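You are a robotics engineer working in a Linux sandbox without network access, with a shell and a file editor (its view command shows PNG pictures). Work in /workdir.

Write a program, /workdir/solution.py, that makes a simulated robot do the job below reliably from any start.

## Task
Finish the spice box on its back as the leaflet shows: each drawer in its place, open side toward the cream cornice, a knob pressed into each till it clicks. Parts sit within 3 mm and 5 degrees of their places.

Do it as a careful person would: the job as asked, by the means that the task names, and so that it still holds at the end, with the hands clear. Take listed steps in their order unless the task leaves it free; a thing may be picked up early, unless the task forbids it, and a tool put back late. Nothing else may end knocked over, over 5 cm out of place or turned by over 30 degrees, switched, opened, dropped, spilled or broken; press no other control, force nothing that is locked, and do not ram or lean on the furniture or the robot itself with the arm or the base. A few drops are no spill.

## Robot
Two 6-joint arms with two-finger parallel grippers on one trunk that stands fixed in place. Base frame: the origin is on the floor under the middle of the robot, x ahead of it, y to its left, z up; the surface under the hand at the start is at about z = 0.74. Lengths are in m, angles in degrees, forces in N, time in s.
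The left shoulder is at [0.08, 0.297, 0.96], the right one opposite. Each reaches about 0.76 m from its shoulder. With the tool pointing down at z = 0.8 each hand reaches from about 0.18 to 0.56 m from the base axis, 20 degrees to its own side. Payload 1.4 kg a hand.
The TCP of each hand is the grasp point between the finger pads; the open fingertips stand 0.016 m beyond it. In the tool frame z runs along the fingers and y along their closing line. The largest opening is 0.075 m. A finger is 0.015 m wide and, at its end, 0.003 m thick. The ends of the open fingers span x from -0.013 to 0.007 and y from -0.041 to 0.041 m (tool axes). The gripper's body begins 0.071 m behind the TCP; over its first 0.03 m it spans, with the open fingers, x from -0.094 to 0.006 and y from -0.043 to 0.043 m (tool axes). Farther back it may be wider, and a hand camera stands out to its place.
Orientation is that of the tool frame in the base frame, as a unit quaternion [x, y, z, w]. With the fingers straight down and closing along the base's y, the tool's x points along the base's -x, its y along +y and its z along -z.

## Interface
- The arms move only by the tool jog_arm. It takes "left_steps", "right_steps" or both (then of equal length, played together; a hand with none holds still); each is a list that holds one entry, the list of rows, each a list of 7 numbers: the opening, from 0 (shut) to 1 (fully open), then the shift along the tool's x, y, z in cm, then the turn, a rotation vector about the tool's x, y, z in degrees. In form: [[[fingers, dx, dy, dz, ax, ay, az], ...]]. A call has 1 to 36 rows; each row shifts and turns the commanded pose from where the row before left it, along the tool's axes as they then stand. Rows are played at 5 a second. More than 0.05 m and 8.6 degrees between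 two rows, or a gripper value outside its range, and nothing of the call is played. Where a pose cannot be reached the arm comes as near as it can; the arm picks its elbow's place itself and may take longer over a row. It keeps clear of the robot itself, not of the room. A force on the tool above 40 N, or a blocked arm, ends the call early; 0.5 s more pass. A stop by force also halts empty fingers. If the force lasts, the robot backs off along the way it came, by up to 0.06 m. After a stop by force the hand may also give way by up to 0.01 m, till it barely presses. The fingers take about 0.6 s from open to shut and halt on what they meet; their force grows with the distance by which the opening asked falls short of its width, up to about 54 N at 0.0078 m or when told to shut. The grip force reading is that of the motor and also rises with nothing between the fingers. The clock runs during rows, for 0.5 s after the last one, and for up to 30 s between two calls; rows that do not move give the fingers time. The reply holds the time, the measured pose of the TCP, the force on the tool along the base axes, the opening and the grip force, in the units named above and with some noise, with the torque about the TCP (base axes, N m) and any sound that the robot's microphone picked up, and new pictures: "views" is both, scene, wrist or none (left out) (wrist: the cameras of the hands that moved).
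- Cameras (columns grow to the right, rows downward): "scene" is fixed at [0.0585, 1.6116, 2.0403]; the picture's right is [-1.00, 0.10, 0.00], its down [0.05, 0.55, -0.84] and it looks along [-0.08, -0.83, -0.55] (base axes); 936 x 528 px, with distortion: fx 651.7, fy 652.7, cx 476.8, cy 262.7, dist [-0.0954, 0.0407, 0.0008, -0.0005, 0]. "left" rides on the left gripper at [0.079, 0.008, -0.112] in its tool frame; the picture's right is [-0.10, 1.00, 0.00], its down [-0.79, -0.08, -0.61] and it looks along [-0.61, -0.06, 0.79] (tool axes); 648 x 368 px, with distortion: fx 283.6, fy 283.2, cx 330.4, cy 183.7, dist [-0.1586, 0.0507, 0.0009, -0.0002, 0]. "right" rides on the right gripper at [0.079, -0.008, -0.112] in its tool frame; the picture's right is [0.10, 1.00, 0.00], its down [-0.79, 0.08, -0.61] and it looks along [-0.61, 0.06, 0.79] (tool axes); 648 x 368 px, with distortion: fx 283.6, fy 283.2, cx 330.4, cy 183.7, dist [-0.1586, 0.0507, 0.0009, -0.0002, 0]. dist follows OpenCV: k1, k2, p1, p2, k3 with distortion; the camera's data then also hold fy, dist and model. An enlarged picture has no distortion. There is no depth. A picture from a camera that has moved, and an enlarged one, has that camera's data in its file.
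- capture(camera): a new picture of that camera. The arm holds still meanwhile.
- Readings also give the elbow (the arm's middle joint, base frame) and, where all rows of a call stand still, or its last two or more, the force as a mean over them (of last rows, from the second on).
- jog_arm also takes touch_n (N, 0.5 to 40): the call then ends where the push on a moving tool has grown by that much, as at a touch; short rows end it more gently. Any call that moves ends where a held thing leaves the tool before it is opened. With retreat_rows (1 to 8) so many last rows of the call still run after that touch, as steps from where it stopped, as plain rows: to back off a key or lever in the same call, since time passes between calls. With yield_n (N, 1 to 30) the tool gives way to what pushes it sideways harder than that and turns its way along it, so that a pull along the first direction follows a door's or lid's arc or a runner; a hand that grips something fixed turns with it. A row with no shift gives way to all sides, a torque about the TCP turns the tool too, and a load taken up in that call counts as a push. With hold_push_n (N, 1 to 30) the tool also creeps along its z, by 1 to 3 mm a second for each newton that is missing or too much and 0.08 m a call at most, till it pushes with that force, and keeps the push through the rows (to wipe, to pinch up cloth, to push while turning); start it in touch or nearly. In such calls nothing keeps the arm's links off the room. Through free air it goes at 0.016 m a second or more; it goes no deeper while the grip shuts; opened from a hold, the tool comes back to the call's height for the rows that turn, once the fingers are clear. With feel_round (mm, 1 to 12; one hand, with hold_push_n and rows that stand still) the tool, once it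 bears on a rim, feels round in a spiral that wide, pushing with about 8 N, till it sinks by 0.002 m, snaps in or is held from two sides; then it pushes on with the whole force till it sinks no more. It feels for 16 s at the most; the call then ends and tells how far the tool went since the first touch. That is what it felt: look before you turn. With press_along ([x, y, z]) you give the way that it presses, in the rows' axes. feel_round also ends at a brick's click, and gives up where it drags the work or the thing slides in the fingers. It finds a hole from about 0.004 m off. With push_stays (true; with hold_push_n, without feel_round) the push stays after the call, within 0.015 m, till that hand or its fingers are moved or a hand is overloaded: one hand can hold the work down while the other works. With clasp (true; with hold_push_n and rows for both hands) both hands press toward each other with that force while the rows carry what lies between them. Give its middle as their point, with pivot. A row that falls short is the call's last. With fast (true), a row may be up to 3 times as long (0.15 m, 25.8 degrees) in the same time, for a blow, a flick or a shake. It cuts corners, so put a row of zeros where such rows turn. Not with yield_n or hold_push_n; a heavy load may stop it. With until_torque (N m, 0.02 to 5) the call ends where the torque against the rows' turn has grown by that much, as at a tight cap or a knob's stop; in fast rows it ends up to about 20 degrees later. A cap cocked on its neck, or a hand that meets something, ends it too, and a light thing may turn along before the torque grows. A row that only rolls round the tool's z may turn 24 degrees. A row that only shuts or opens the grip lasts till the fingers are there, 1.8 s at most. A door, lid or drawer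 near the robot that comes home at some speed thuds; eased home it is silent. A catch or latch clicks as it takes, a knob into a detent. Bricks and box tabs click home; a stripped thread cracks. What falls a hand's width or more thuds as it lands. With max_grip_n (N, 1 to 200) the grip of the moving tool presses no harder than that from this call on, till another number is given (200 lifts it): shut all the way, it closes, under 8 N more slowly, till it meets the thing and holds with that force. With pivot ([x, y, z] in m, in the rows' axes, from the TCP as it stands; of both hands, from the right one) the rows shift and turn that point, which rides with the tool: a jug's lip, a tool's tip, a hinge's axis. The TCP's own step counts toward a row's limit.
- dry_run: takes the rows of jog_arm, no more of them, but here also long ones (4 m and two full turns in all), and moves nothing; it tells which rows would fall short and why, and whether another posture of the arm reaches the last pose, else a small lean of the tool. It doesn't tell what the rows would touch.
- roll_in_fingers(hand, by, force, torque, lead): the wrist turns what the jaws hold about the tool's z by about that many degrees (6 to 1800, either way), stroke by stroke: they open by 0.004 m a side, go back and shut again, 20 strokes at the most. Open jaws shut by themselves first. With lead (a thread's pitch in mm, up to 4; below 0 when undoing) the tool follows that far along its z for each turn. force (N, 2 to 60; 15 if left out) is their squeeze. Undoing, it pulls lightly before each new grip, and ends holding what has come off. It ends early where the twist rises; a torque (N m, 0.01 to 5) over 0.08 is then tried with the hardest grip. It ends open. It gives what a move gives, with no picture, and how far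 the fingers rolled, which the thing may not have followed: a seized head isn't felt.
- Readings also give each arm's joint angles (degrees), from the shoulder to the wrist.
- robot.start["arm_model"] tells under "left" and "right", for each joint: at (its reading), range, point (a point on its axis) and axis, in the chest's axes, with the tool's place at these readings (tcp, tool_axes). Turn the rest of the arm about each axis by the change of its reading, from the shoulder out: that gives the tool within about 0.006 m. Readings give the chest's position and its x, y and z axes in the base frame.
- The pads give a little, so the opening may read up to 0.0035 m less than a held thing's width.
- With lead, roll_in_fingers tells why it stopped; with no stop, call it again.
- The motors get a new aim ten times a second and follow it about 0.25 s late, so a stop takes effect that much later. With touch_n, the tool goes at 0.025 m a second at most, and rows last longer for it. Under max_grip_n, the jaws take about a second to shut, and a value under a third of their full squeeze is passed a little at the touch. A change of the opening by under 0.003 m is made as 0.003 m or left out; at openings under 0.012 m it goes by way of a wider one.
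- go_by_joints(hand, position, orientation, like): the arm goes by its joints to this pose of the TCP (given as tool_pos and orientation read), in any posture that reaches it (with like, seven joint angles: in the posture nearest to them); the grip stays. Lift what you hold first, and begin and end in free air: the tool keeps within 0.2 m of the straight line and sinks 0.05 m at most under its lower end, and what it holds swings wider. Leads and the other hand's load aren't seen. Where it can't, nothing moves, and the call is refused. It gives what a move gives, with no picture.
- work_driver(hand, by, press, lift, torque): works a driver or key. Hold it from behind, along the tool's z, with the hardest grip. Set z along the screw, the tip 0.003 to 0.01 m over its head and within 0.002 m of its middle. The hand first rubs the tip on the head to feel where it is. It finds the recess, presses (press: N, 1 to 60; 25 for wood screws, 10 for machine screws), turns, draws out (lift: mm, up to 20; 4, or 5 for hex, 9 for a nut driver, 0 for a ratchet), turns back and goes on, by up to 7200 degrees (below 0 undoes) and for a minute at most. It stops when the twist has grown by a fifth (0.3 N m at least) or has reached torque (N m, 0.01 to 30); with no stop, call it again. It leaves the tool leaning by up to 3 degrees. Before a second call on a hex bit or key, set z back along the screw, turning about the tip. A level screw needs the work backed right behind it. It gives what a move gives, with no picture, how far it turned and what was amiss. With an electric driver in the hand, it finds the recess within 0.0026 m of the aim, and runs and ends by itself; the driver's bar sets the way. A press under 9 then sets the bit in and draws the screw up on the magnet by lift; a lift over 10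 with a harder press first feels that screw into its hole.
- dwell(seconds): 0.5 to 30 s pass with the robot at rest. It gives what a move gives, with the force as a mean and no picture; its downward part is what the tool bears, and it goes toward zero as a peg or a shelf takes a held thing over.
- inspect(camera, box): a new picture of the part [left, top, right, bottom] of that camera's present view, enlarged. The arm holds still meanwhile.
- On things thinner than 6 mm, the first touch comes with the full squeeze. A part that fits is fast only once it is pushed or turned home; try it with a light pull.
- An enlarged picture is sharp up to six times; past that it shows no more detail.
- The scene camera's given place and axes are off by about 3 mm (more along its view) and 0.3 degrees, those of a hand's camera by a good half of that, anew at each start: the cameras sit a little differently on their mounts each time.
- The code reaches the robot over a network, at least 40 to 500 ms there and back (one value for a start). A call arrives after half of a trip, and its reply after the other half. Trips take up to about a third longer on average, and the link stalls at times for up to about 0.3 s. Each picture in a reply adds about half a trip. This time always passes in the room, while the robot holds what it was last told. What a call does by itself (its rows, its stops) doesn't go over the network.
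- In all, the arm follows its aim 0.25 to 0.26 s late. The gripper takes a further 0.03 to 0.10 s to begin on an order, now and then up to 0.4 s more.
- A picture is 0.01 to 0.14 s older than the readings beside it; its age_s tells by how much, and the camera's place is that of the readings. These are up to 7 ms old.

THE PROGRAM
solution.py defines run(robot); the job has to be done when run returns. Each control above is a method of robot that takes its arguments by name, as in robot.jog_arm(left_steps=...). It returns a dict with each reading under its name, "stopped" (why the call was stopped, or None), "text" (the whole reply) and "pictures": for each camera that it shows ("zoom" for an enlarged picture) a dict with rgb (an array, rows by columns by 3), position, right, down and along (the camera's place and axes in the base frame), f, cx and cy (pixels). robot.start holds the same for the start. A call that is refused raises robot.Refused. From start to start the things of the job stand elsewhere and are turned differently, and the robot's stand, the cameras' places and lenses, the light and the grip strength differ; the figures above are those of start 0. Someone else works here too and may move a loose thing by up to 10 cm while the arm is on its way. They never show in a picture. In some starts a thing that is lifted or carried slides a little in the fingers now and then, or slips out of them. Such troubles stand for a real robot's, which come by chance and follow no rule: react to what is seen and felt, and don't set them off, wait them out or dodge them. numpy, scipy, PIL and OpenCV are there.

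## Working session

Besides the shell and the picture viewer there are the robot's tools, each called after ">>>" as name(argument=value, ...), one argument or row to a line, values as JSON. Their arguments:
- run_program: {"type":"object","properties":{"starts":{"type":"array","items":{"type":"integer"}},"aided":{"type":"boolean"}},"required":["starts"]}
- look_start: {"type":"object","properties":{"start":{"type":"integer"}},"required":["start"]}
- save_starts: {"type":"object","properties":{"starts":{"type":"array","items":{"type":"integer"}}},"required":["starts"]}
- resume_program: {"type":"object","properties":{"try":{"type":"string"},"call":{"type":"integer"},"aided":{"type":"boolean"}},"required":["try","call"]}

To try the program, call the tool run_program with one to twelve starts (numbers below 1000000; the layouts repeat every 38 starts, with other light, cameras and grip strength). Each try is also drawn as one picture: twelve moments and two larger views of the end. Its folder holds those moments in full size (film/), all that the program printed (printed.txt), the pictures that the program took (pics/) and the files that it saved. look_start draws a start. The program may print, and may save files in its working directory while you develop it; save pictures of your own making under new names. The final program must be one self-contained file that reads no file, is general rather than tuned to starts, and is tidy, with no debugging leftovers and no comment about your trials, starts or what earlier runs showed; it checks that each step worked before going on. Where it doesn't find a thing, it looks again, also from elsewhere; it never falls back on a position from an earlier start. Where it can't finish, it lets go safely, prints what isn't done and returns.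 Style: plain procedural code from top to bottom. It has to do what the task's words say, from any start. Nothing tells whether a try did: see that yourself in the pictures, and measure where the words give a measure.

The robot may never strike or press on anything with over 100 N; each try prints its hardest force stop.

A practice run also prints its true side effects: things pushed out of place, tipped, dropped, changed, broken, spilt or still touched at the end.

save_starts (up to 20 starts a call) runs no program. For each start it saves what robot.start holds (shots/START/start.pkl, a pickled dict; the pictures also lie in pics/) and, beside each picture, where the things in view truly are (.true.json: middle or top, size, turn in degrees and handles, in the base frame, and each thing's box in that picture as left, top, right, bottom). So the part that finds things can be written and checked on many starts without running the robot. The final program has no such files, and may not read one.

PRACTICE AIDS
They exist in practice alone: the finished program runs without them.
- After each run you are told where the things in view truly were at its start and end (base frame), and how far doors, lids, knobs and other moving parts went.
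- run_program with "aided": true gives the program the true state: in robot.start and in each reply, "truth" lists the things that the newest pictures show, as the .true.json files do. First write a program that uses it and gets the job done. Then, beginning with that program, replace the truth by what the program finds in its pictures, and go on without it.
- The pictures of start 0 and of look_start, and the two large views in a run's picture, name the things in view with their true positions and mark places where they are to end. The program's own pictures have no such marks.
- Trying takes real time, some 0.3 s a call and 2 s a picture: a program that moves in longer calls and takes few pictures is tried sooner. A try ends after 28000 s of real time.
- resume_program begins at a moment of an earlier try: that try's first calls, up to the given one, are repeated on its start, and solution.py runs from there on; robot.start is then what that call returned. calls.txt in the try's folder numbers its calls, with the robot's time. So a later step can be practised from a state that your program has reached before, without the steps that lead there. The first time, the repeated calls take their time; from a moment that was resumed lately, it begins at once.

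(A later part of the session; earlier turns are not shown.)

```bash
cd /workdir; wc -l src/*.py; cat src/p1_base.py
```

```text
    43 src/dbg.py
   465 src/p1_base.py
   312 src/p2_vision.py
   389 src/p3_things.py
   184 src/p4_plan.py
   564 src/p5_work.py
    28 src/p6_run.py
    26 src/t_feel.py
    33 src/t_ilc.py
    86 src/t_knob.py
    26 src/t_meas.py
    16 src/t_res.py
    14 src/t_run.py
    20 src/t_step.py
    30 src/t_survey.py
    42 src/t_tilt.py
  2278 total
"""Finish the spice box: seven drawers into their cells, then a knob pressed into each.

Places are kept in the box's frame: the origin is the middle of its face, x points to the cornice and z up.
Each arm first learns its own errors from pictures of the box; all else is then measured with the hand cameras.
"""
import functools
import itertools
from types import SimpleNamespace

import cv2
import numpy as np
from scipy.spatial.transform import Rotation

MM, DEG = 0.001, np.pi / 180
UP = np.array([0.0, 0.0, 1.0])

# The work: sizes of the parts, and the cell that the leaflet gives to each drawer.
FACE_HEIGHT, BOARD, TABLE = 0.825, -76 * MM, -85 * MM
CELLS = {"blue": (27.5, 82.5), "teal": (27.5, 27.5), "green": (27.5, -27.5), "yellow": (27.5, -82.5),
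         "purple": (-27.5, 73.33), "orange": (-27.5, 0.0), "cream": (-27.5, -73.33)}
CARCASS = np.array([(-61, -116, -76), (61, 116, 0)]) * MM
CORNICE = np.array([(61, -124, -76), (70, 124, 8)]) * MM
CREST = np.array([(70, -110, -76), (101, 110, -55)]) * MM
FEET = np.array([(-74, -112, -76), (-61, 112, -4)]) * MM
RACK = np.array([(-160, -170, -76), (-130, 170, -64)]) * MM
PLANK = np.array([(-195, -400, -85), (135, 400, -76)]) * MM
KNOB_SEAT, PEG_END, DRAWER_FOOT = 14.5 * MM, -24.5 * MM * UP, -70 * MM * UP
AREA = np.array([(-230, -540), (220, 540)]) * MM

# The arms: joint ranges, the wrist's place in the tool frame, and how far each joint trails and jumps.
SHOULDERS = {"left": (0.06, 0.3, 0.96), "right": (0.06, -0.3, 0.96)}
BEAM = np.array([(-0.2, -0.44, 0.76), (0.15, 0.44, 0.855)])
WRIST = np.array([-44.0, 0.0, -166.2]) * MM
LOWEST = np.array([-148, -88, 2, -88, -88, -118]) * DEG
HIGHEST = np.array([148, 118, 175, 88, 88, 118]) * DEG
TRAIL = np.array([0.42, 1.6, 1.0, 1.35, 1.2, 1.0]) * DEG
USUAL_TRAILS = np.array([(-0.35, -0.1, -0.3, -1.3, -1.1, -1.0), (0.35, 0.5, -0.2, 1.3, 1.1, 1.0)]) * DEG
TRAILS_PER_LOAD = np.array([(0, -0.2, -0.18, -0.3, 0, 0), (0, 0.09, 0.19, 0, 0, 0)]) * DEG
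JUMP = np.array([0.35, 0.55, 0.6, 0.5, 0.45, 0.35]) * DEG
STIFFNESS = np.array([80.0, 80, 80, 10, 10, 10])
# Under a light pull a joint gives by these shares of it: at once, and over five seconds.
FLEX, CREEP = np.array([0.4, 0.05, 0.12, 0.12, 0.04, 0.08]), np.array([0.35, 0.04, 0.1, 0.04, 0.01, 0.02])
EASE = 0.55 * TRAIL * (FLEX + CREEP)
ROW_UNITS = np.r_[[DEG] * 3, [10 * MM] * 3]
FULL_OPENING, PAD, FINGERTIP = 75 * MM, np.array([-2.5, 0, 9.5]) * MM, np.array([-2.5, 0, 16]) * MM

# An arm's errors: joint offsets, sag per N m, gear play, the stand's place and the camera's seat.
OFFSET, SAG, PLAY, STAND, SEAT = (slice(k, k + 6) for k in range(0, 30, 6))
ERROR_UNITS = np.r_[[DEG] * 21, [MM] * 3, [DEG] * 3, [MM] * 3]
USUAL_ERRORS = ERROR_UNITS * np.r_[[0] * 6, 0, 0.055, 0.02, 0.35, 0.55, 0, -0.14, -0.05, -0.02, -0.08, -0.13, -0.1,
                                   0, -0.9, 0, 0, 0, 0, [0] * 6]
ERROR_SPREAD = ERROR_UNITS * np.r_[0.5, 0.4, 0.6, 4, 1.5, 2.5, 0.01, 0.02, 0.03, 0.15, 0.2, 0.01, [0.03] * 6,
                                   0.2, 0.3, 1, 40, 40, 10, 0.17, 0.17, 0.17, 1.7, 1.7, 3]
VIEW_SCATTER = np.diag(np.r_[[0.1 * DEG] * 3, [0.4 * MM] * 3] ** 2)


# ---------------------------------------------------------------- poses

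def pose(rotation, position):
    shape = np.broadcast_shapes(np.shape(rotation)[:-2], np.shape(position)[:-1])
    out = np.zeros(shape + (4, 4))
    out[..., :3, :3], out[..., :3, 3], out[..., 3, 3] = rotation, position, 1
    return out


def shift(position):
    return pose(np.eye(3), position)


def turn(axis, angle):
    vector = np.multiply.outer(angle, np.eye(3)["xyz".index(axis)])
    return twist(np.concatenate([vector, 0 * vector], -1))


def twist(motion):
    """The pose for a rotation vector followed by a position."""
    motion = np.asarray(motion, float)
    rotation = Rotation.from_rotvec(motion[..., :3].reshape(-1, 3)).as_matrix()
    return pose(rotation.reshape(motion.shape[:-1] + (3, 3)), motion[..., 3:])


def untwist(frame):
    vector = Rotation.from_matrix(frame[..., :3, :3].reshape(-1, 3, 3)).as_rotvec()
    return np.concatenate([vector.reshape(frame.shape[:-2] + (3,)), frame[..., :3, 3]], -1)


def inverse(frame):
    back = np.swapaxes(frame[..., :3, :3], -1, -2)
    return pose(back, -(back @ frame[..., :3, 3:])[..., 0])


def carried(frame, points):
    """Points of a frame (or of each of several frames) in the outer frame."""
    origin = frame[..., :3, 3] if np.ndim(points) == 1 else frame[..., None, :3, 3]
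    return points @ np.swapaxes(frame[..., :3, :3], -1, -2) + origin


def length(vectors):
    return np.linalg.norm(vectors, axis=-1)


def unit(vectors):
    return vectors / np.maximum(length(vectors), 1e-12)[..., None]


def corners(block):
    return np.array(list(itertools.product(*np.transpose(block))))


def lattice(low, high, step):
    axes = [np.linspace(a, b, int(np.ceil((b - a) / step)) + 1) for a, b in zip(low, high)]
    return np.stack(np.meshgrid(*axes, indexing="ij"), -1).reshape(-1, len(axes))


def crossed(points, eye, block):
    """Whether a block lies between the points and the eye."""
    way = np.where(abs(eye - points) < 1e-9, 1e-9, eye - points)
    low, high = (block[0] + 0.3 * MM - points) / way, (block[1] - 0.3 * MM - points) / way
    enter, leave = np.minimum(low, high).max(-1), np.maximum(low, high).min(-1)
    return (leave > np.maximum(enter, 0)) & (enter < 1)


# ---------------------------------------------------------------- the arm's geometry and its errors

def forward(joints):
    """The tool's pose, seen from the shoulder."""
    swing, upper, elbow, wrist, side, roll = (joints[..., k, None] for k in range(6))
    outward = np.concatenate([np.cos(swing), np.sin(swing), 0 * swing], -1)
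    pitch = upper + elbow + wrist
    links = [np.sin(a) * outward + np.cos(a) * UP
             for a in (upper, upper + elbow - 13.76 * DEG, pitch, pitch + np.pi / 2)]
    centre = 0.02 * outward + 0.264 * links[0] + 0.2522 * links[1] + 0.074 * links[2]
    z = np.cos(side) * links[2] + np.sin(side) * np.cross(UP, outward)
    x = np.cos(roll) * links[3] + np.sin(roll) * np.cross(z, links[3])
    rotation = np.stack([x, np.cross(z, x), z], -1)
    return pose(rotation, centre - rotation @ WRIST)


def backward(tool):
    """The joints for a pose seen from the shoulder, and how far the elbow is from being stretched."""
    centre, x, z = carried(tool, WRIST), tool[..., :3, 0], tool[..., :3, 2]
    swing = np.arctan2(centre[..., 1], centre[..., 0])
    cos, sin = np.cos(swing), np.sin(swing)
    pitch = np.arctan2(z[..., 0] * cos + z[..., 1] * sin, z[..., 2]) % (2 * np.pi)
    side = np.arcsin(np.clip(z[..., 1] * cos - z[..., 0] * sin, -1, 1))
    unrolled = np.stack([np.cos(pitch) * cos, np.cos(pitch) * sin, -np.sin(pitch)], -1)
    roll = np.arctan2((x * np.cross(z, unrolled)).sum(-1), (x * unrolled).sum(-1))
    out = length(centre[..., :2]) - 0.02 - 0.074 * np.sin(pitch)
    rise = centre[..., 2] - 0.074 * np.cos(pitch)
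    bend = np.arccos(np.clip((out ** 2 + rise ** 2 - 0.264 ** 2 - 0.2522 ** 2) / (2 * 0.264 * 0.2522), -1, 1))
    upper = np.arctan2(out, rise) - np.arctan2(0.2522 * np.sin(bend), 0.264 + 0.2522 * np.cos(bend))
    elbow = bend + 13.76 * DEG
    return np.stack([swing, upper, elbow, pitch - upper - elbow, side, roll], -1), bend


def gravity(joints):
    """The torque of the arm's weight on each joint."""
    upper, elbow, wrist, side = (joints[..., k] for k in range(1, 5))
    pitch = upper + elbow + wrist
    on_wrist = np.sin(pitch) * (1.0 + 0.52 * np.cos(side))
    on_elbow = on_wrist + 5.2 * np.sin(upper + elbow - 13.76 * DEG)
    return np.stack([0 * side, on_elbow + 8.3 * np.sin(upper), on_elbow, on_wrist,
                     0.52 * np.sin(side) * np.cos(pitch), 0 * side], -1)


def deflection(errors, joints, way):
    """How far the links stand from where the motors read."""
    return errors[OFFSET] + errors[SAG] * gravity(joints) + errors[PLAY] * way


def tool_at(arm, joints, way=0, errors=None):
    errors = arm.errors if errors is None else errors
    return arm.root @ twist(errors[STAND]) @ forward(joints + deflection(errors, joints, way))


def trunk(arm):
    """The robot's base frame."""
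    return arm.root @ twist(arm.errors[STAND]) @ shift(-arm.shoulder)


def tool_now(arm):
    return tool_at(arm, arm.joints, arm.way)


def camera_at(arm, joints, way=0, errors=None):
    errors = arm.errors if errors is None else errors
    return tool_at(arm, joints, way, errors) @ arm.mount @ twist(errors[SEAT])


def joints_for(arm, tool):
    """The readings that put the true tool at a pose, and the room left to the nearest joint's end."""
    links, bend = backward(inverse(arm.root @ twist(arm.errors[STAND])) @ tool)
    joints = links - deflection(arm.errors, links - deflection(arm.errors, links, 0), 0)
    return joints, np.minimum(np.minimum(joints - LOWEST, HIGHEST - joints).min(-1), bend - 8 * DEG)


def error_slopes(arm, joints, way):
    """How the camera's pose changes with each of the arm's errors."""
    back = inverse(camera_at(arm, joints, way))
    return np.stack([untwist(camera_at(arm, joints, way, arm.errors + step) @ back) / 1e-6
                     for step in np.eye(30) * 1e-6], -1)


def camera_doubt(arm, joints, way=0):
    slopes = error_slopes(arm, joints, way)
    return slopes @ arm.doubt @ np.swapaxes(slopes, -1, -2) + VIEW_SCATTER


def calibrate(arm):
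    """Fit the arm's errors to all its sights of the box."""
    joints, way, seen, weight = (np.array(column) for column in zip(*arm.sights))
    for _ in range(4):
        miss = untwist(seen @ inverse(camera_at(arm, joints, way)))
        slopes = error_slopes(arm, joints, way)
        trust = weight / (1 + np.einsum("ni,nij,nj->n", miss, weight, miss) / 30)[:, None, None]
        pull = np.swapaxes(slopes, 1, 2) @ trust
        arm.doubt = np.linalg.inv((pull @ slopes).sum(0) + np.diag(ERROR_SPREAD ** -2))
        arm.errors = arm.errors + arm.doubt @ ((pull @ miss[..., None]).sum(0)[:, 0]
                                               + (USUAL_ERRORS - arm.errors) / ERROR_SPREAD ** 2)


# ---------------------------------------------------------------- the hand's shape and what is in its way

def hand_parts(opening):
    """Convex parts of the gripper in the tool frame: fingertips, finger roots, their slides and the body."""
    tip = [(3, 16, 3), (-8, 16, 3), (6, 6, 4), (-14, 8, 4), (8, -10, 7), (-25, -10, 7)]
    root = [(8, -10, 7), (-25, -10, 7), (11, -44, 22), (-46, -44, 22)]
    slide = [(11, -44, 22), (-94, -52, 22), (13, -75, 24), (-94, -75, 24)]
    parts = [np.array([(x * MM, side * (opening / 2 + outer * thick * MM), z * MM) for x, z, thick in shape
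                       for outer in (0, 1)]) for shape in (tip, root, slide) for side in (1, -1)]
    return parts + [corners(np.array([(-94, -43, -90), (10, 43, -66)]) * MM)]


@functools.cache
def hand_points(opening):
    """Points on the hand's surface: those of the fingertips, and those of all the rest."""
    parts = hand_parts(opening)
    spans = [np.linspace(a, b, count) for part, count in zip(parts, (3, 3, 3, 3, 6, 6, 6))
             for a, b in itertools.combinations(part, 2)]
    points = np.vstack(spans)
    points = points[np.unique(np.round(points / (5 * MM)), axis=0, return_index=True)[1]]
    points = points[(points[:, 2] > -67 * MM) | (points[:, 0] > 9 * MM) | (abs(points[:, 1]) > 42 * MM)]
    ring = np.array([(np.cos(a), np.sin(a), 0) for a in np.arange(8) * np.pi / 4])
    camera = np.array([(x, y, z) for x, z in ((90, -96), (104, -112), (88, -126), (74, -108)) for y in (-19, 0, 19)])
    rest = [points[points[:, 2] < -11 * MM], camera * MM, np.linspace((10, 0, -108), (70, 0, -108), 4) * MM,
            WRIST + 55 * MM * ring, WRIST + 32 * MM * ring + 50 * MM * UP]
    return points[points[:, 2] >= -11 * MM], np.vstack(rest)


def map_cells(points):
    return (np.clip((points[..., 0] + 0.7) / (2 * MM) + 0.5, 0, 599).astype(np.int32),
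            np.clip((points[..., 1] + 0.9) / (2 * MM) + 0.5, 0, 899).astype(np.int32))


def raise_map(heights, points, top=None):
    """Raise the map to a solid's top all over its footprint."""
    patch = np.zeros(heights.shape, np.uint8)
    cv2.fillConvexPoly(patch, cv2.convexHull(np.column_stack(map_cells(points)[::-1])), 1)
    np.maximum(heights, points[:, 2].max() if top is None else top, out=heights, where=patch > 0)


def map_room(job, without=None):
    """Map the height of all that a hand could meet, grown sideways by 2, 6 and 12 mm."""
    heights = np.full((600, 900), TABLE, np.float32)
    for block in (PLANK, RACK, CARCASS, CORNICE, CREST, FEET):
        raise_map(heights, corners(block))
    for block in (BEAM, [(-0.2, -0.07, 0), (0.05, 0.07, 2)], [(0, 0.24, 0), (0.12, 0.36, 1.0)],
                  [(0, -0.36, 0), (0.12, -0.24, 1.0)]):
        raise_map(heights, carried(trunk(job.arms[0]), corners(np.array(block))))
    x, y = np.meshgrid(np.arange(600) * 2 * MM - 0.7, np.arange(900) * 2 * MM - 0.9, indexing="ij")
    x, y, _ = carried(inverse(job.leaflet), np.dstack([x, y, 0 * x])).transpose(2, 0, 1)
    sheet = (abs(y) < (0.22 if job.surveyed else 0.35)) & (x < 0.25)
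    np.maximum(heights, TABLE + np.minimum(2 * (x + 5 * MM), 0.275), out=heights, where=sheet)
    if not job.surveyed:
        raise_map(heights, np.c_[corners(AREA), np.zeros(4)])
    for thing in job.drawers + job.knobs:
        if thing is not without and thing.pose is not None:
            for part in thing.shape.solids:
                raise_map(heights, carried(thing.pose, part))
    job.heights = [cv2.dilate(heights, cv2.getStructuringElement(cv2.MORPH_ELLIPSE, (size, size)))
                   for size in (3, 7, 13)]


def headroom(heights, frames, points):
    """For each frame, how far the lowest of its points stands over the map."""
    out = np.empty(len(frames))
    for k in range(0, len(frames), 4000):
        placed = carried(frames[k:k + 4000].astype(np.float32), points.astype(np.float32))
        out[k:k + 4000] = (placed[..., 2] - heights[map_cells(placed)]).min(-1)
    return out


# ---------------------------------------------------------------- moving an arm

def new_arm(name, start):
    arm = SimpleNamespace(name=name, shoulder=np.array(SHOULDERS[name]), errors=USUAL_ERRORS.copy(),
                          doubt=np.diag(ERROR_SPREAD ** 2), sights=[], way=np.zeros(6), joints=None,
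                          trails=USUAL_TRAILS.copy(), grip=1.0, load=np.zeros((0, 3)), snaps=0)
    read(arm, start)
    side = 1 if name == "right" else -1
    arm.mount = pose(Rotation.from_matrix([[0.0975 * side, -0.7871, -0.6091], [0.9952, 0.0771 * side, 0.0597 * side],
                                           [0, -0.612, 0.7909]]).as_matrix(), (0.079, -0.00775 * side, -0.11235))
    arm.root = shift(arm.shoulder - (0.44, -0.06, FACE_HEIGHT))
    arm.lens_bias = start["pictures"][name]["position"] - arm.shoulder - (forward(arm.joints) @ arm.mount)[:3, 3]
    arm.aim = arm.joints.copy()
    return arm


def read(arm, reply):
    """Take the joints from the tool's reading and the dials together, and follow the play in their gears."""
    rotation = Rotation.from_quat(reply[arm.name + "_orientation"]).as_matrix()
    told = pose(rotation, np.array(reply[arm.name + "_tool_pos"]) - arm.shoulder)
    side = 1 if arm.name == "right" else -1
    dials = np.array(reply[arm.name + "_joint angles"])[[0, 1, 3, 4, 5, 6]] - (0, 0, 0, 0, 90, 0)
    dials = dials * (side, 1, 1, 1, -side, side) * DEG
    misses = untwist(inverse(told) @ forward(dials + np.vstack([np.zeros(6), np.eye(6) * 1e-5]))) * (1, 1, 1, 15, 15, 15)
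    slopes = (misses[1:] - misses[0]) / 1e-5
    joints = dials - np.linalg.solve(slopes @ slopes.T + np.eye(6), slopes @ misses[0])
    if arm.joints is not None:
        arm.way = np.clip(arm.way + (joints - arm.joints) / (0.15 * DEG), -1, 1)
    arm.joints, arm.opening = joints, reply[arm.name + "_gripper_width"]
    arm.snaps += any(sound in line for line in reply["text"].splitlines() if line.startswith("heard")
                     for sound in ("snap", "click"))
    arm.force, arm.text = np.array(reply[arm.name + "_ft_force"]), reply["text"]  #dbg


def regain_aim(job, arm):
    """Make the commanded pose known again by sending the arm to where it is."""
    here = forward(np.clip(arm.joints, LOWEST + DEG, HIGHEST - DEG))
    try:
        read(arm, job.robot.go_by_joints(hand=arm.name, position=(here[:3, 3] + arm.shoulder).tolist(),
                                         orientation=Rotation.from_matrix(here[:3, :3]).as_quat().tolist()))
    except job.robot.Refused:
        log("regain refused")  #dbg
    arm.aim = backward(here)[0]


def play(job, arm, aims, grip=None, still=1, pace=1.0, **options):
    """Send the joints' aim through some postures. Tells whether all rows were played."""
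    arm.grip = arm.grip if grip is None else float(np.clip(grip, 0, 1))
    path = [arm.aim]
    for aim in np.clip(np.reshape(aims, (-1, 6)), LOWEST + 0.3 * DEG, HIGHEST - 0.3 * DEG):
        frames = forward(np.linspace(path[-1], aim, 21))
        steps = untwist(inverse(frames[:-1]) @ frames[1:])
        count = 20 * max(length(steps[:, 3:]).max() / (40 * MM), length(steps[:, :3]).max() / (7.5 * DEG)) / pace
        path += list(np.linspace(path[-1], aim, max(int(np.ceil(count)), 1) + 1)[1:])
    commanded, rows = forward(arm.aim), []
    for frame in forward(np.array(path))[1:]:
        step = np.round(untwist(inverse(commanded) @ frame) / ROW_UNITS, 2)
        commanded = commanded @ twist(step * ROW_UNITS)
        rows.append([arm.grip, *np.roll(step, 3).tolist()])
    rows += [[arm.grip] + [0.0] * 6] * still
    for k in range(0, len(rows), 36):
        reply = job.robot.jog_arm(**{arm.name + "_steps": [rows[k:k + 36]]}, **options)
        read(arm, reply)
        trace(job, arm, reply)  #dbg
        if reply["stopped"] or "out of reach" in reply["text"]:
            arm.halted = carried(tool_now(arm), PAD)
            regain_aim(job, arm)
            return False
    arm.aim = backward(commanded)[0]
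    return True


def trail(arm, joints, way):
    """How far each joint trails its aim when it moves one way."""
    trails = arm.trails + TRAILS_PER_LOAD * gravity(joints)
    return np.where(way > 0, trails[1], trails[0])


def bearing(arm, tip, force):
    """How far the joints' aims must lead for a point of the tool to push with a force."""
    points = carried(tool_at(arm, arm.joints + np.vstack([np.zeros(6), np.eye(6) * 1e-5])), tip)
    return (points[1:] - points[0]) @ force / 1e-5 / STIFFNESS


def follow(job, arm, postures, pace=1.0, push=None, **options):
    """Bring the joints through some postures, each aim leading by what its joint trails and by a push."""
    aims, last = [], arm.joints
    for posture in np.reshape(postures, (-1, 6)):
        lead = trail(arm, posture, posture - last) * (abs(posture - last) > 0.02 * DEG)
        aims += [last + lead] * (len(aims) == 0) + [posture + lead]
        before, last = last, posture
    if push is not None:
        return play(job, arm, aims + push, pace=pace, **options)
    done = play(job, arm, aims, pace=pace, **options)
    surprise = arm.aim - arm.joints - lead
    if done: DBG.trails.append((arm.name, arm.joints, last - before, arm.aim - arm.joints, pace, len(arm.load)))  #dbg
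    telling = done & (abs(surprise) < TRAIL) & ((np.arange(6) > 0) | (pace < 0.5))
    arm.trails += 0.2 * surprise * telling * [last - before < -DEG, last - before > DEG]
    return done


def settle(job, arm, goal, tip, within, lean, gap=0.0, tries=12):
    """Bring a point of the tool to its place in a goal pose, or a gap above it on the shoulder's arc through it.

    A joint that has far to go is made to jump; the others creep under a pull too light to break them loose.
    """
    weights = 1 / np.r_[[lean] * 3, within, within, 0.6 * gap or within]
    pull, stuck = np.zeros(6), np.zeros(6)
    for attempt in range(tries + 1):
        frames = tool_at(arm, arm.joints + np.vstack([np.zeros(6), np.eye(6) * 1e-5]), arm.way)
        frames = np.concatenate([frames, goal[None]])
        changes = np.c_[untwist(frames[1:] @ inverse(frames[0]))[:, :3],
                        carried(frames[1:], tip) - carried(frames[0], tip)]
        if gap:
            changes[:, :5] -= np.outer(changes[:, 5] / changes[1, 5], changes[1, :5])
            changes[6, 5] += gap
        slopes, miss = (changes[:6] * weights).T / 1e-5, changes[6] * weights
        off = max(length(miss[:3]), length(miss[3:5]), abs(miss[5]))
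        if off < 1 or attempt == tries:
            log("  settle", attempt, changes[6] / np.r_[[DEG] * 3, [MM] * 3])  #dbg
            return off < 2
        step = np.linalg.solve(slopes.T @ slopes + np.diag(0.02 / EASE ** 2), slopes.T @ miss)
        way = np.sign(step)
        step -= arm.errors[PLAY] * (way - arm.way) * (abs(step) > 0.03 * DEG)
        lead, jumping, before = trail(arm, arm.joints, way), abs(step) > 0.65 * JUMP, arm.joints
        pull = np.clip((step + FLEX * pull) / (FLEX + CREEP), -0.55 * TRAIL, 0.55 * TRAIL) * ~jumping.any()
        stuck *= jumping & (way == np.sign(stuck))
        if not play(job, arm, before + pull + (step + lead + stuck) * jumping, still=1 if jumping.any() else 24):
            return False
        if DBG.verbose: log("     ", changes[6] / np.r_[[DEG] * 3, [MM] * 3], step / DEG, jumping * 1, (arm.joints - before) / DEG)  #dbg
        stuck = np.where(abs(arm.joints - before) < 0.4 * JUMP, stuck + 0.6 * JUMP * way, 0)
    return False


def moving_points(arm):
    return np.vstack(hand_points(round(max(arm.opening, arm.grip * FULL_OPENING), 3)) + (arm.load,))


def travel(job, arm, goal):
    """Go to a posture through free air, straight or by way of higher postures."""
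    points = moving_points(arm)
    for _ in range(2):
        lifts = np.array([(0, 0, 0, 0, 0, 0)] + [(0, -a, -b, c, 0, 0) for a, b, c in
                         ((5, 0, 0), (10, 0, 0), (18, 0, 0), (30, 0, 0), (5, 8, 4), (10, 16, 8), (16, 26, 12))]) * DEG
        ends = np.array([arm.joints, goal])
        vias = [(np.linspace(*ends, 4)[1:3] + lift) for lift in lifts]
        vias += [ends + (a, b) for a in lifts for b in lifts]
        routes = np.array([[ends[0], *np.clip(via, LOWEST + 3 * DEG, HIGHEST - 3 * DEG), ends[1]] for via in vias])
        samples = np.concatenate([np.linspace(routes[:, k], routes[:, k + 1], count, axis=1)
                                  for k, count in enumerate((10, 24, 10))], 1)
        frames = tool_at(arm, samples)
        room = headroom(job.heights[2], frames.reshape(-1, 4, 4), points).reshape(len(routes), -1)
        gone = np.cumsum(length(np.diff(frames[..., :3, 3], axis=1, prepend=frames[:, :1, :3, 3])), 1)
        wanted = np.minimum(room[:, :1] + 0.4 * gone, room[:, -1:] + 0.4 * (gone[:, -1:] - gone))
        lack = np.maximum(np.minimum(wanted, 35 * MM) - room, 0).max(1)
        best = (gone[:, -1] + 30 * lack).argmin()
        if lack[best] > 10 * MM: log("  tight route", lack[best], room[best].min())  #dbg
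        if follow(job, arm, routes[best, 1:], still=2):
            return True
    return False


def park(job, arm):
    side = np.sign(arm.shoulder[1])
    if abs(arm.joints[0] - side * 45 * DEG) > 5 * DEG or tool_now(arm)[2, 3] < 0.17:
        travel(job, arm, np.array([side * 45, 0, 88, 72, 0, 0]) * DEG)


def use(job, arm):
    """Clear the table's air for one arm."""
    if job.active not in (None, arm):
        park(job, job.active)
    job.active = arm
```

```bash
cd /workdir; cat src/p2_vision.py
```

```text
# ---------------------------------------------------------------- pictures and edges

def project(shot, points):
    """Pixels for points of the box's frame."""
    return pixels(shot, carried(inverse(shot.pose), points))


def pixels(lens, local):
    depth = np.maximum(local[..., 2], MM)
    x, y = local[..., 0] / depth, local[..., 1] / depth
    k1, k2, p1, p2 = lens.dist[:4]
    radius = np.minimum(x * x + y * y, 4)
    scale = 1 + k1 * radius + k2 * radius ** 2
    return np.stack([x * scale + 2 * p1 * x * y + p2 * (radius + 2 * x * x),
                     y * scale + p1 * (radius + 2 * y * y) + 2 * p2 * x * y], -1) * lens.focus + lens.centre


def sample(image, spots, smooth=True):
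    grid = np.clip(spots, -9, 4000).reshape(-1, spots.shape[-2], 2).astype(np.float32)
    values = cv2.remap(image, grid, None, cv2.INTER_LINEAR if smooth else cv2.INTER_NEAREST,
                       borderMode=cv2.BORDER_REPLICATE)
    return values.reshape(spots.shape[:-1] + image.shape[2:])


def in_view(shot, spots):
    return sample(shot.free, spots, False) > 0


def in_the_open(arm, points, eyes):
    """Which points neither the box nor the robot's beam hides from the eyes."""
    back = inverse(trunk(arm))
    return ~crossed(points, eyes, CARCASS - 4 * MM * UP) & ~crossed(carried(back, points), carried(back, eyes), BEAM)


def visible(shot, points):
    if len(points) == 0:
        return np.zeros(0, bool)
    return in_view(shot, project(shot, points)) & in_the_open(shot.arm, points, shot.pose[:3, 3])


def develop(arm, picture):
    """A picture with its camera's true pose and a mask of where the hand does not cover it."""
    told = pose(Rotation.from_matrix(np.c_[picture["right"], picture["down"], picture["along"]]).as_matrix(),
                picture["position"] - arm.shoulder - arm.lens_bias)
    seat = inverse(forward(arm.joints) @ arm.mount) @ told
    shot = SimpleNamespace(arm=arm, joints=arm.joints, way=arm.way, seat=seat, rgb=picture["rgb"],
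                           pose=camera_at(arm, arm.joints, arm.way) @ seat, zoom=picture["f"] / 284,
                           focus=np.array([picture["f"], picture.get("fy", picture["f"])]),
                           centre=np.array([picture["cx"], picture["cy"]]), dist=picture.get("dist", np.zeros(5)))
    shot.grain = max(1, shot.zoom / 2)
    shot.tone = cv2.GaussianBlur(np.sqrt(shot.rgb.astype(np.float32) / 255), (0, 0), 0.7 * shot.grain)
    shot.tool = tool_now(arm)
    covered = np.zeros(shot.rgb.shape[:2], np.uint8)
    for part in hand_parts(arm.opening):
        cv2.fillConvexPoly(covered, cv2.convexHull(project(shot, carried(shot.tool, part)).astype(np.int32)), 1)
    shot.free = (cv2.distanceTransform(1 - covered, cv2.DIST_L2, 3) > 4 * shot.zoom).astype(np.uint8)
    cv2.rectangle(shot.free, (0, 0), (covered.shape[1] - 1, covered.shape[0] - 1), 0, 6)
    return shot


def photograph(job, arm, around=None):
    """A picture from a hand, whole or enlarged around some points."""
    if around is None:
        shot = develop(arm, job.robot.capture(camera=arm.name)["pictures"][arm.name])
    else:
        spots = pixels(arm.lens, carried(inverse(camera_at(arm, arm.joints, arm.way)), around))
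        size = np.array(arm.lens.rgb.shape[1::-1])
        half = size / 2 * np.clip((np.ptp(spots, axis=0) / size).max(), 1 / 6, 0.7)
        middle = np.clip((spots.min(0) + spots.max(0)) / 2, half, size - half)
        box = np.r_[middle - half, middle + half].round().astype(int).tolist()
        shot = develop(arm, job.robot.inspect(camera=arm.name, box=box)["pictures"]["zoom"])
    keep(job, shot)  #dbg
    return shot


def rectangle(low, high, z):
    ring = [(low[0], low[1], z), (high[0], low[1], z), (high[0], high[1], z), (low[0], high[1], z)]
    return [(ring[k], ring[(k + 1) % 4]) for k in range(4)]


def circle(centre, radius, count):
    """Points on a level circle, with their directions."""
    angles = np.arange(count) * 2 * np.pi / count
    outward = np.c_[np.cos(angles), np.sin(angles), 0 * angles]
    return np.c_[centre + radius * outward, np.cross(UP, outward)]


def dotted(lines, step):
    """Points along lines, with their directions."""
    dots = []
    for a, b in np.array(lines, float):
        count = max(3, int(length(b - a) / step))
        dots.append(np.c_[a + np.outer((np.arange(count) + 0.8) / (count + 0.6), b - a), [unit(b - a)] * count])
    return np.vstack(dots)


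def face_lines():
    lines = rectangle(*CARCASS, 0)
    for x, y in CELLS.values():
        half = np.array([23.4, 23.3 if x > 0 else 32.5])
        lines += rectangle(((x, y) - half) * MM, ((x, y) + half) * MM, 0)
    return lines


def box_edges():
    sides = [((CARCASS[0, 0], y, 0), (CARCASS[0, 0], y, BOARD)) for y in CARCASS[:, 1]]
    near = face_lines() + sides + rectangle(*CORNICE, CORNICE[1, 2])[1:2]
    far = (rectangle(*CARCASS, -75 * MM) + rectangle(*RACK, RACK[1, 2]) + rectangle(*PLANK, -75.6 * MM)
           + rectangle((-0.09, -0.15), (0.1, 0.15), -75.6 * MM))
    holes = [circle((-0.145, 0.05 * k, RACK[1, 2]), 3.8 * MM, 8) for k in range(-3, 4)]
    return np.vstack([dotted(near, 6 * MM), dotted(far, 11 * MM)] + holes)


BOX_EDGES = box_edges()


def box_outline(eye):
    return BOX_EDGES[~crossed(BOX_EDGES[:, :3], eye, CARCASS) & ~crossed(BOX_EDGES[:, :3], eye, CORNICE)]


def edges_in(shot, frame, outline):
    """An outline's points that a picture shows: in their own frame, as pixels, and the pixels' normals."""
    dots = outline(carried(inverse(frame), shot.pose[:3, 3]))
    placed = carried(frame, np.array([dots[:, :3], dots[:, :3] + 0.1 * MM * dots[:, 3:]]))
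    spots, ahead = project(shot, placed)
    shown = visible(shot, placed[0])
    return dots[shown, :3], spots[shown], unit(ahead - spots)[shown, ::-1] * (-1, 1)


def nearest_edges(shot, spots, normals, reach):
    """How far along each normal a picture's edge lies, in grains, and how strong it is."""
    offsets = np.arange(-reach - 1, reach + 1.01, 0.5)
    across = spots[:, None] + offsets[:, None] * normals[:, None] * shot.grain
    along = (normals[:, ::-1] * (-1, 1))[:, None] * shot.grain
    profile = sum(sample(shot.tone, across + k * along) for k in (-1, 0, 1)) / 3
    slope = length(profile[:, 2:] - profile[:, :-2])
    before, peak, after = slope[:, :-2], slope[:, 1:-1], slope[:, 2:]
    merit = peak * (peak >= before) * (peak > after) * np.exp(-0.5 * (offsets[2:-2] / (0.8 * reach)) ** 2)
    best = np.arange(len(spots)), merit.argmax(1)
    bulge = np.minimum(before[best] - 2 * peak[best] + after[best], -1e-6)
    return offsets[2:-2][best[1]] + np.clip(0.25 * (before[best] - after[best]) / bulge, -0.3, 0.3), merit[best]


def fit(outline, frame, shots, stiffness, reaches):
    """Move a frame till its outline lies on the pictures' edges. Gives the frame, its firmness and the hits."""
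    start, firmness, hits = frame, np.zeros((6, 6)), np.zeros(0, bool)
    for reach in reaches:
        slopes, gaps, found = [], [], []
        for shot in shots:
            points, spots, normals = edges_in(shot, frame, outline)
            if len(points):
                gap, merit = nearest_edges(shot, spots, normals, reach)
                nudged = project(shot, carried(frame, points + 1e-5 * np.eye(3)[:, None]))
                push = ((nudged - spots) * normals).sum(-1).T / 1e-5 / shot.grain
                slopes, gaps, found = slopes + [np.c_[np.cross(points, push), push]], gaps + [gap], found + [merit]
        if not slopes:
            break
        slopes, gaps, found = np.vstack(slopes), np.concatenate(gaps), np.concatenate(found) > 0.01
        step, drift = np.zeros(6), untwist(inverse(start) @ frame)
        for scale in (0.6, 0.4, 0.25, 0.2, 0.2):
            pull = slopes.T * (found / (1 + ((gaps - slopes @ step) / (scale * reach)) ** 2))
            firmness = pull @ slopes
            step = np.linalg.solve(firmness + stiffness, pull @ gaps - stiffness @ drift)
        frame, hits = frame @ twist(step), found & (abs(gaps - slopes @ step) < 0.6)
    return SimpleNamespace(pose=frame, firmness=firmness, hits=hits.sum(), share=hits.sum() / max(len(hits), 1))


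def best_slide(shot, frame, outline, reach):
    """The shift in pixels that lays an outline best on a picture's edges, and how well."""
    _, spots, normals = edges_in(shot, frame, outline)
    if len(spots) < 8:
        return np.zeros(2), 0
    spots, normals = spots[::len(spots) // 200 + 1], normals[::len(spots) // 200 + 1]
    tone = cv2.GaussianBlur(shot.tone, (0, 0), shot.grain)
    slides = lattice((-reach, -reach), (reach, reach), 1.5) * shot.grain
    moved = spots + slides[:, None]
    change = length(sample(tone, moved + normals * shot.grain) - sample(tone, moved - normals * shot.grain))
    merit = (np.minimum(change, 0.08) * in_view(shot, moved)).mean(1)
    return slides[merit.argmax()], merit.max()


# ---------------------------------------------------------------- finding the box and learning the arms' errors

def anchor(shot, least=110):
    """Correct a picture's pose by the box's edges, and let the arm learn from it."""
    arm = shot.arm
    doubt = camera_doubt(arm, shot.joints, shot.way)
    blur = 3 * np.sqrt(np.trace(doubt[3:, 3:])) / length(shot.pose[:3, 3]) * shot.focus[0] / shot.grain
    frame = np.eye(4)
    if blur > 5:
        slide = best_slide(shot, frame, box_outline, min(blur, 36))[0] / shot.focus[0]
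        frame = shot.pose @ twist([-slide[1], slide[0], 0, 0, 0, 0]) @ inverse(shot.pose)
    match = fit(box_outline, frame, [shot], np.linalg.inv(doubt) / 4, (5, 4, 3, 2, 2) if blur > 5 else (3, 2, 2))
    log("  anchor", arm.name, f"blur {blur:.0f} hits {match.hits} share {match.share:.2f}", untwist(match.pose) / np.r_[[DEG] * 3, [MM] * 3])  #dbg
    if match.hits < least or match.share < 0.5:
        return False
    shot.pose = inverse(match.pose) @ shot.pose
    weight = np.linalg.inv(np.linalg.inv(match.firmness + np.eye(6)) + VIEW_SCATTER)
    arm.sights.append((shot.joints, shot.way, shot.pose @ inverse(shot.seat), weight))
    calibrate(arm)
    return True


def find_box(shot):
    """Search a picture from an arm of unknown errors for the box's face."""
    arm, step = shot.arm, 2 * MM
    pattern = np.zeros((2, 71, 126), np.float32)
    for a, b in (np.array(face_lines())[..., :2] + (0.07, 0.125)) / step:
        cv2.line(pattern[int(a[1] == b[1])], a[::-1].round().astype(int), b[::-1].round().astype(int), 1)
    pattern = [cv2.GaussianBlur(lines, (0, 0), 1) for lines in pattern]
    plan = np.dstack([*np.meshgrid(np.arange(-0.26, 0.26, step), np.arange(-0.42, 0.42, step), indexing="ij"),
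                      np.zeros((260, 420))])
    guesses = []
    for wrist, roll in itertools.product((-7.5, -4.5, -1.5, 1.5, 4.5, 7.5), (-3.5, 0, 3.5)):
        shot.pose = camera_at(arm, shot.joints + np.array([0, 0, 0, wrist, 0, roll]) * DEG) @ shot.seat
        spots = project(shot, plan)
        view, shown = sample(shot.tone[..., 0].copy(), spots), in_view(shot, spots)
        merit = sum(cv2.matchTemplate(np.minimum(abs(np.gradient(view, axis=k)), 0.04) * shown, pattern[k],
                                      cv2.TM_CCOEFF) for k in (0, 1))
        row, column = np.unravel_index(merit.argmax(), merit.shape)
        guesses.append((merit.max(), shift(-plan[row + 35, column + 62]) @ shot.pose))
    matches = []
    for _, camera in sorted(guesses, key=lambda guess: -guess[0])[:6]:
        shot.pose = camera
        match = fit(box_outline, np.eye(4), [shot], np.eye(6) * 1e3, (5, 5, 4, 3, 2, 2))
        matches.append((match.hits, match.share, inverse(match.pose) @ camera, match.firmness))
    hits, share, shot.pose, firmness = max(matches, key=lambda match: match[0])
    log("  find_box", arm.name, [(int(m[0]), round(float(m[1]), 2)) for m in matches])  #dbg
    if hits < 230 or share < 0.6:
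        return False
    weight = np.linalg.inv(np.linalg.inv(firmness) + VIEW_SCATTER)
    arm.sights.append((shot.joints, shot.way, shot.pose @ inverse(shot.seat), weight))
    arm.root = shift((shot.pose - camera_at(arm, shot.joints))[:3, 3] * (1, 1, 0)) @ arm.root
    for _ in range(4):
        calibrate(arm)
    return True


def viewpoints(job, arm, targets, near, far, clear=30 * MM, count=3000):
    """Postures from which the hand's camera sees one of some points over the fingers."""
    draw = job.random.uniform
    targets = np.reshape(targets, (-1, 3))
    targets = targets[job.random.integers(len(targets), size=count)]
    outward = targets - arm.root[:3, 3]
    tools = (turn("z", np.arctan2(outward[:, 1], outward[:, 0]) + draw(-1.7, 1.7, count))
             @ turn("y", np.pi - draw(-0.5, 0.9, count)) @ turn("x", draw(-0.6, 0.6, count)))
    rays = unit(np.c_[draw(-0.3, 0.3, count), draw(-0.45, -0.25, count), np.ones(count)])
    sighted = carried(arm.mount, rays * draw(near, far, (count, 1)))
    tools[:, :3, 3] = targets - (tools[:, :3, :3] @ sighted[..., None])[..., 0]
    joints, room = joints_for(arm, tools)
    able = (room > 5 * DEG) & (abs(joints[:, 0]) < 80 * DEG) & (joints[:, 1] > -35 * DEG)
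    joints, tools = joints[able], tools[able]
    return joints[headroom(job.heights[2], tools, np.vstack(hand_points(FULL_OPENING))) > clear][:400]


def sighted_from(arm, joints, points, far=0.42):
    """For each posture, which points its camera shows well."""
    cameras = camera_at(arm, joints)
    local, eyes = carried(inverse(cameras), points), cameras[:, None, :3, 3]
    return (in_view(arm.lens, pixels(arm.lens, local)) & (abs(local[..., 0]) < 0.85 * local[..., 2])
            & (length(local) < far) & (unit(eyes - points)[..., 2] > 0.5)
            & in_the_open(arm, points, eyes) & ~crossed(points, eyes, CORNICE))


def meet_box(job, arm):
    """Look from several places till the box is found."""
    side = np.sign(arm.shoulder[1])
    for x, y, z, heading, tilt in ((0.34, 0.14, 1.0, -35, 10), (0.4, 0.08, 1.0, -35, 15), (0.28, 0.1, 1.0, -40, 5),
                                   (0.36, 0.04, 1.0, -55, 15), (0.36, 0.25, 1.0, -50, 10), (0.3, 0.0, 1.0, -30, 5)):
        tool = shift(np.array([x, side * y, z]) - arm.shoulder) @ turn("z", side * heading * DEG)
        follow(job, arm, backward(tool @ turn("y", np.pi - tilt * DEG))[0], still=2)
        shot = photograph(job, arm)
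        if find_box(shot):
            job.shots.append(shot)
            return True
    return False


def study_box(job, arm, count):
    """Look at the box from the postures about which the arm's errors are least known."""
    marks = np.c_[lattice(CARCASS[0, :2], CARCASS[1, :2], 0.04), np.zeros(35)]
    postures = viewpoints(job, arm, marks * 0.5, 0.19, 0.36, count=6000)
    postures = postures[sighted_from(arm, postures, marks).mean(1) > 0.7]
    for _ in range(count):
        doubt = np.trace(camera_doubt(arm, postures)[:, 3:, 3:], axis1=1, axis2=2)
        best = (np.sqrt(doubt) * (1 - 0.05 * abs(postures - arm.joints).max(1))).argmax()
        travel(job, arm, postures[best])
        job.shots.append(photograph(job, arm))
        anchor(job.shots[-1])
        postures = np.delete(postures, best, 0)


def survey(job, arm, points, wanted):
    """Take pictures till each point has been shown as often as wanted. Gives what is still wanted."""
    postures = viewpoints(job, arm, points[wanted > 0], 0.24, 0.36) if wanted.max() > 0 else []
    if len(postures) == 0:
        return wanted
    shown, chosen = sighted_from(arm, postures, points), []
    for _ in range(9):
        gain = shown @ np.maximum(wanted, 0) ** 2
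        if gain.max() < 0.012 * len(points):
            break
        chosen.append(postures[gain.argmax()])
        wanted = wanted - shown[gain.argmax()]
        shown[abs(postures - chosen[-1]).max(1) < 15 * DEG] = False
    while chosen:
        travel(job, arm, chosen.pop(length(np.array(chosen) - arm.joints).argmin()))
        job.shots.append(photograph(job, arm))
        anchor(job.shots[-1])
    return wanted
```

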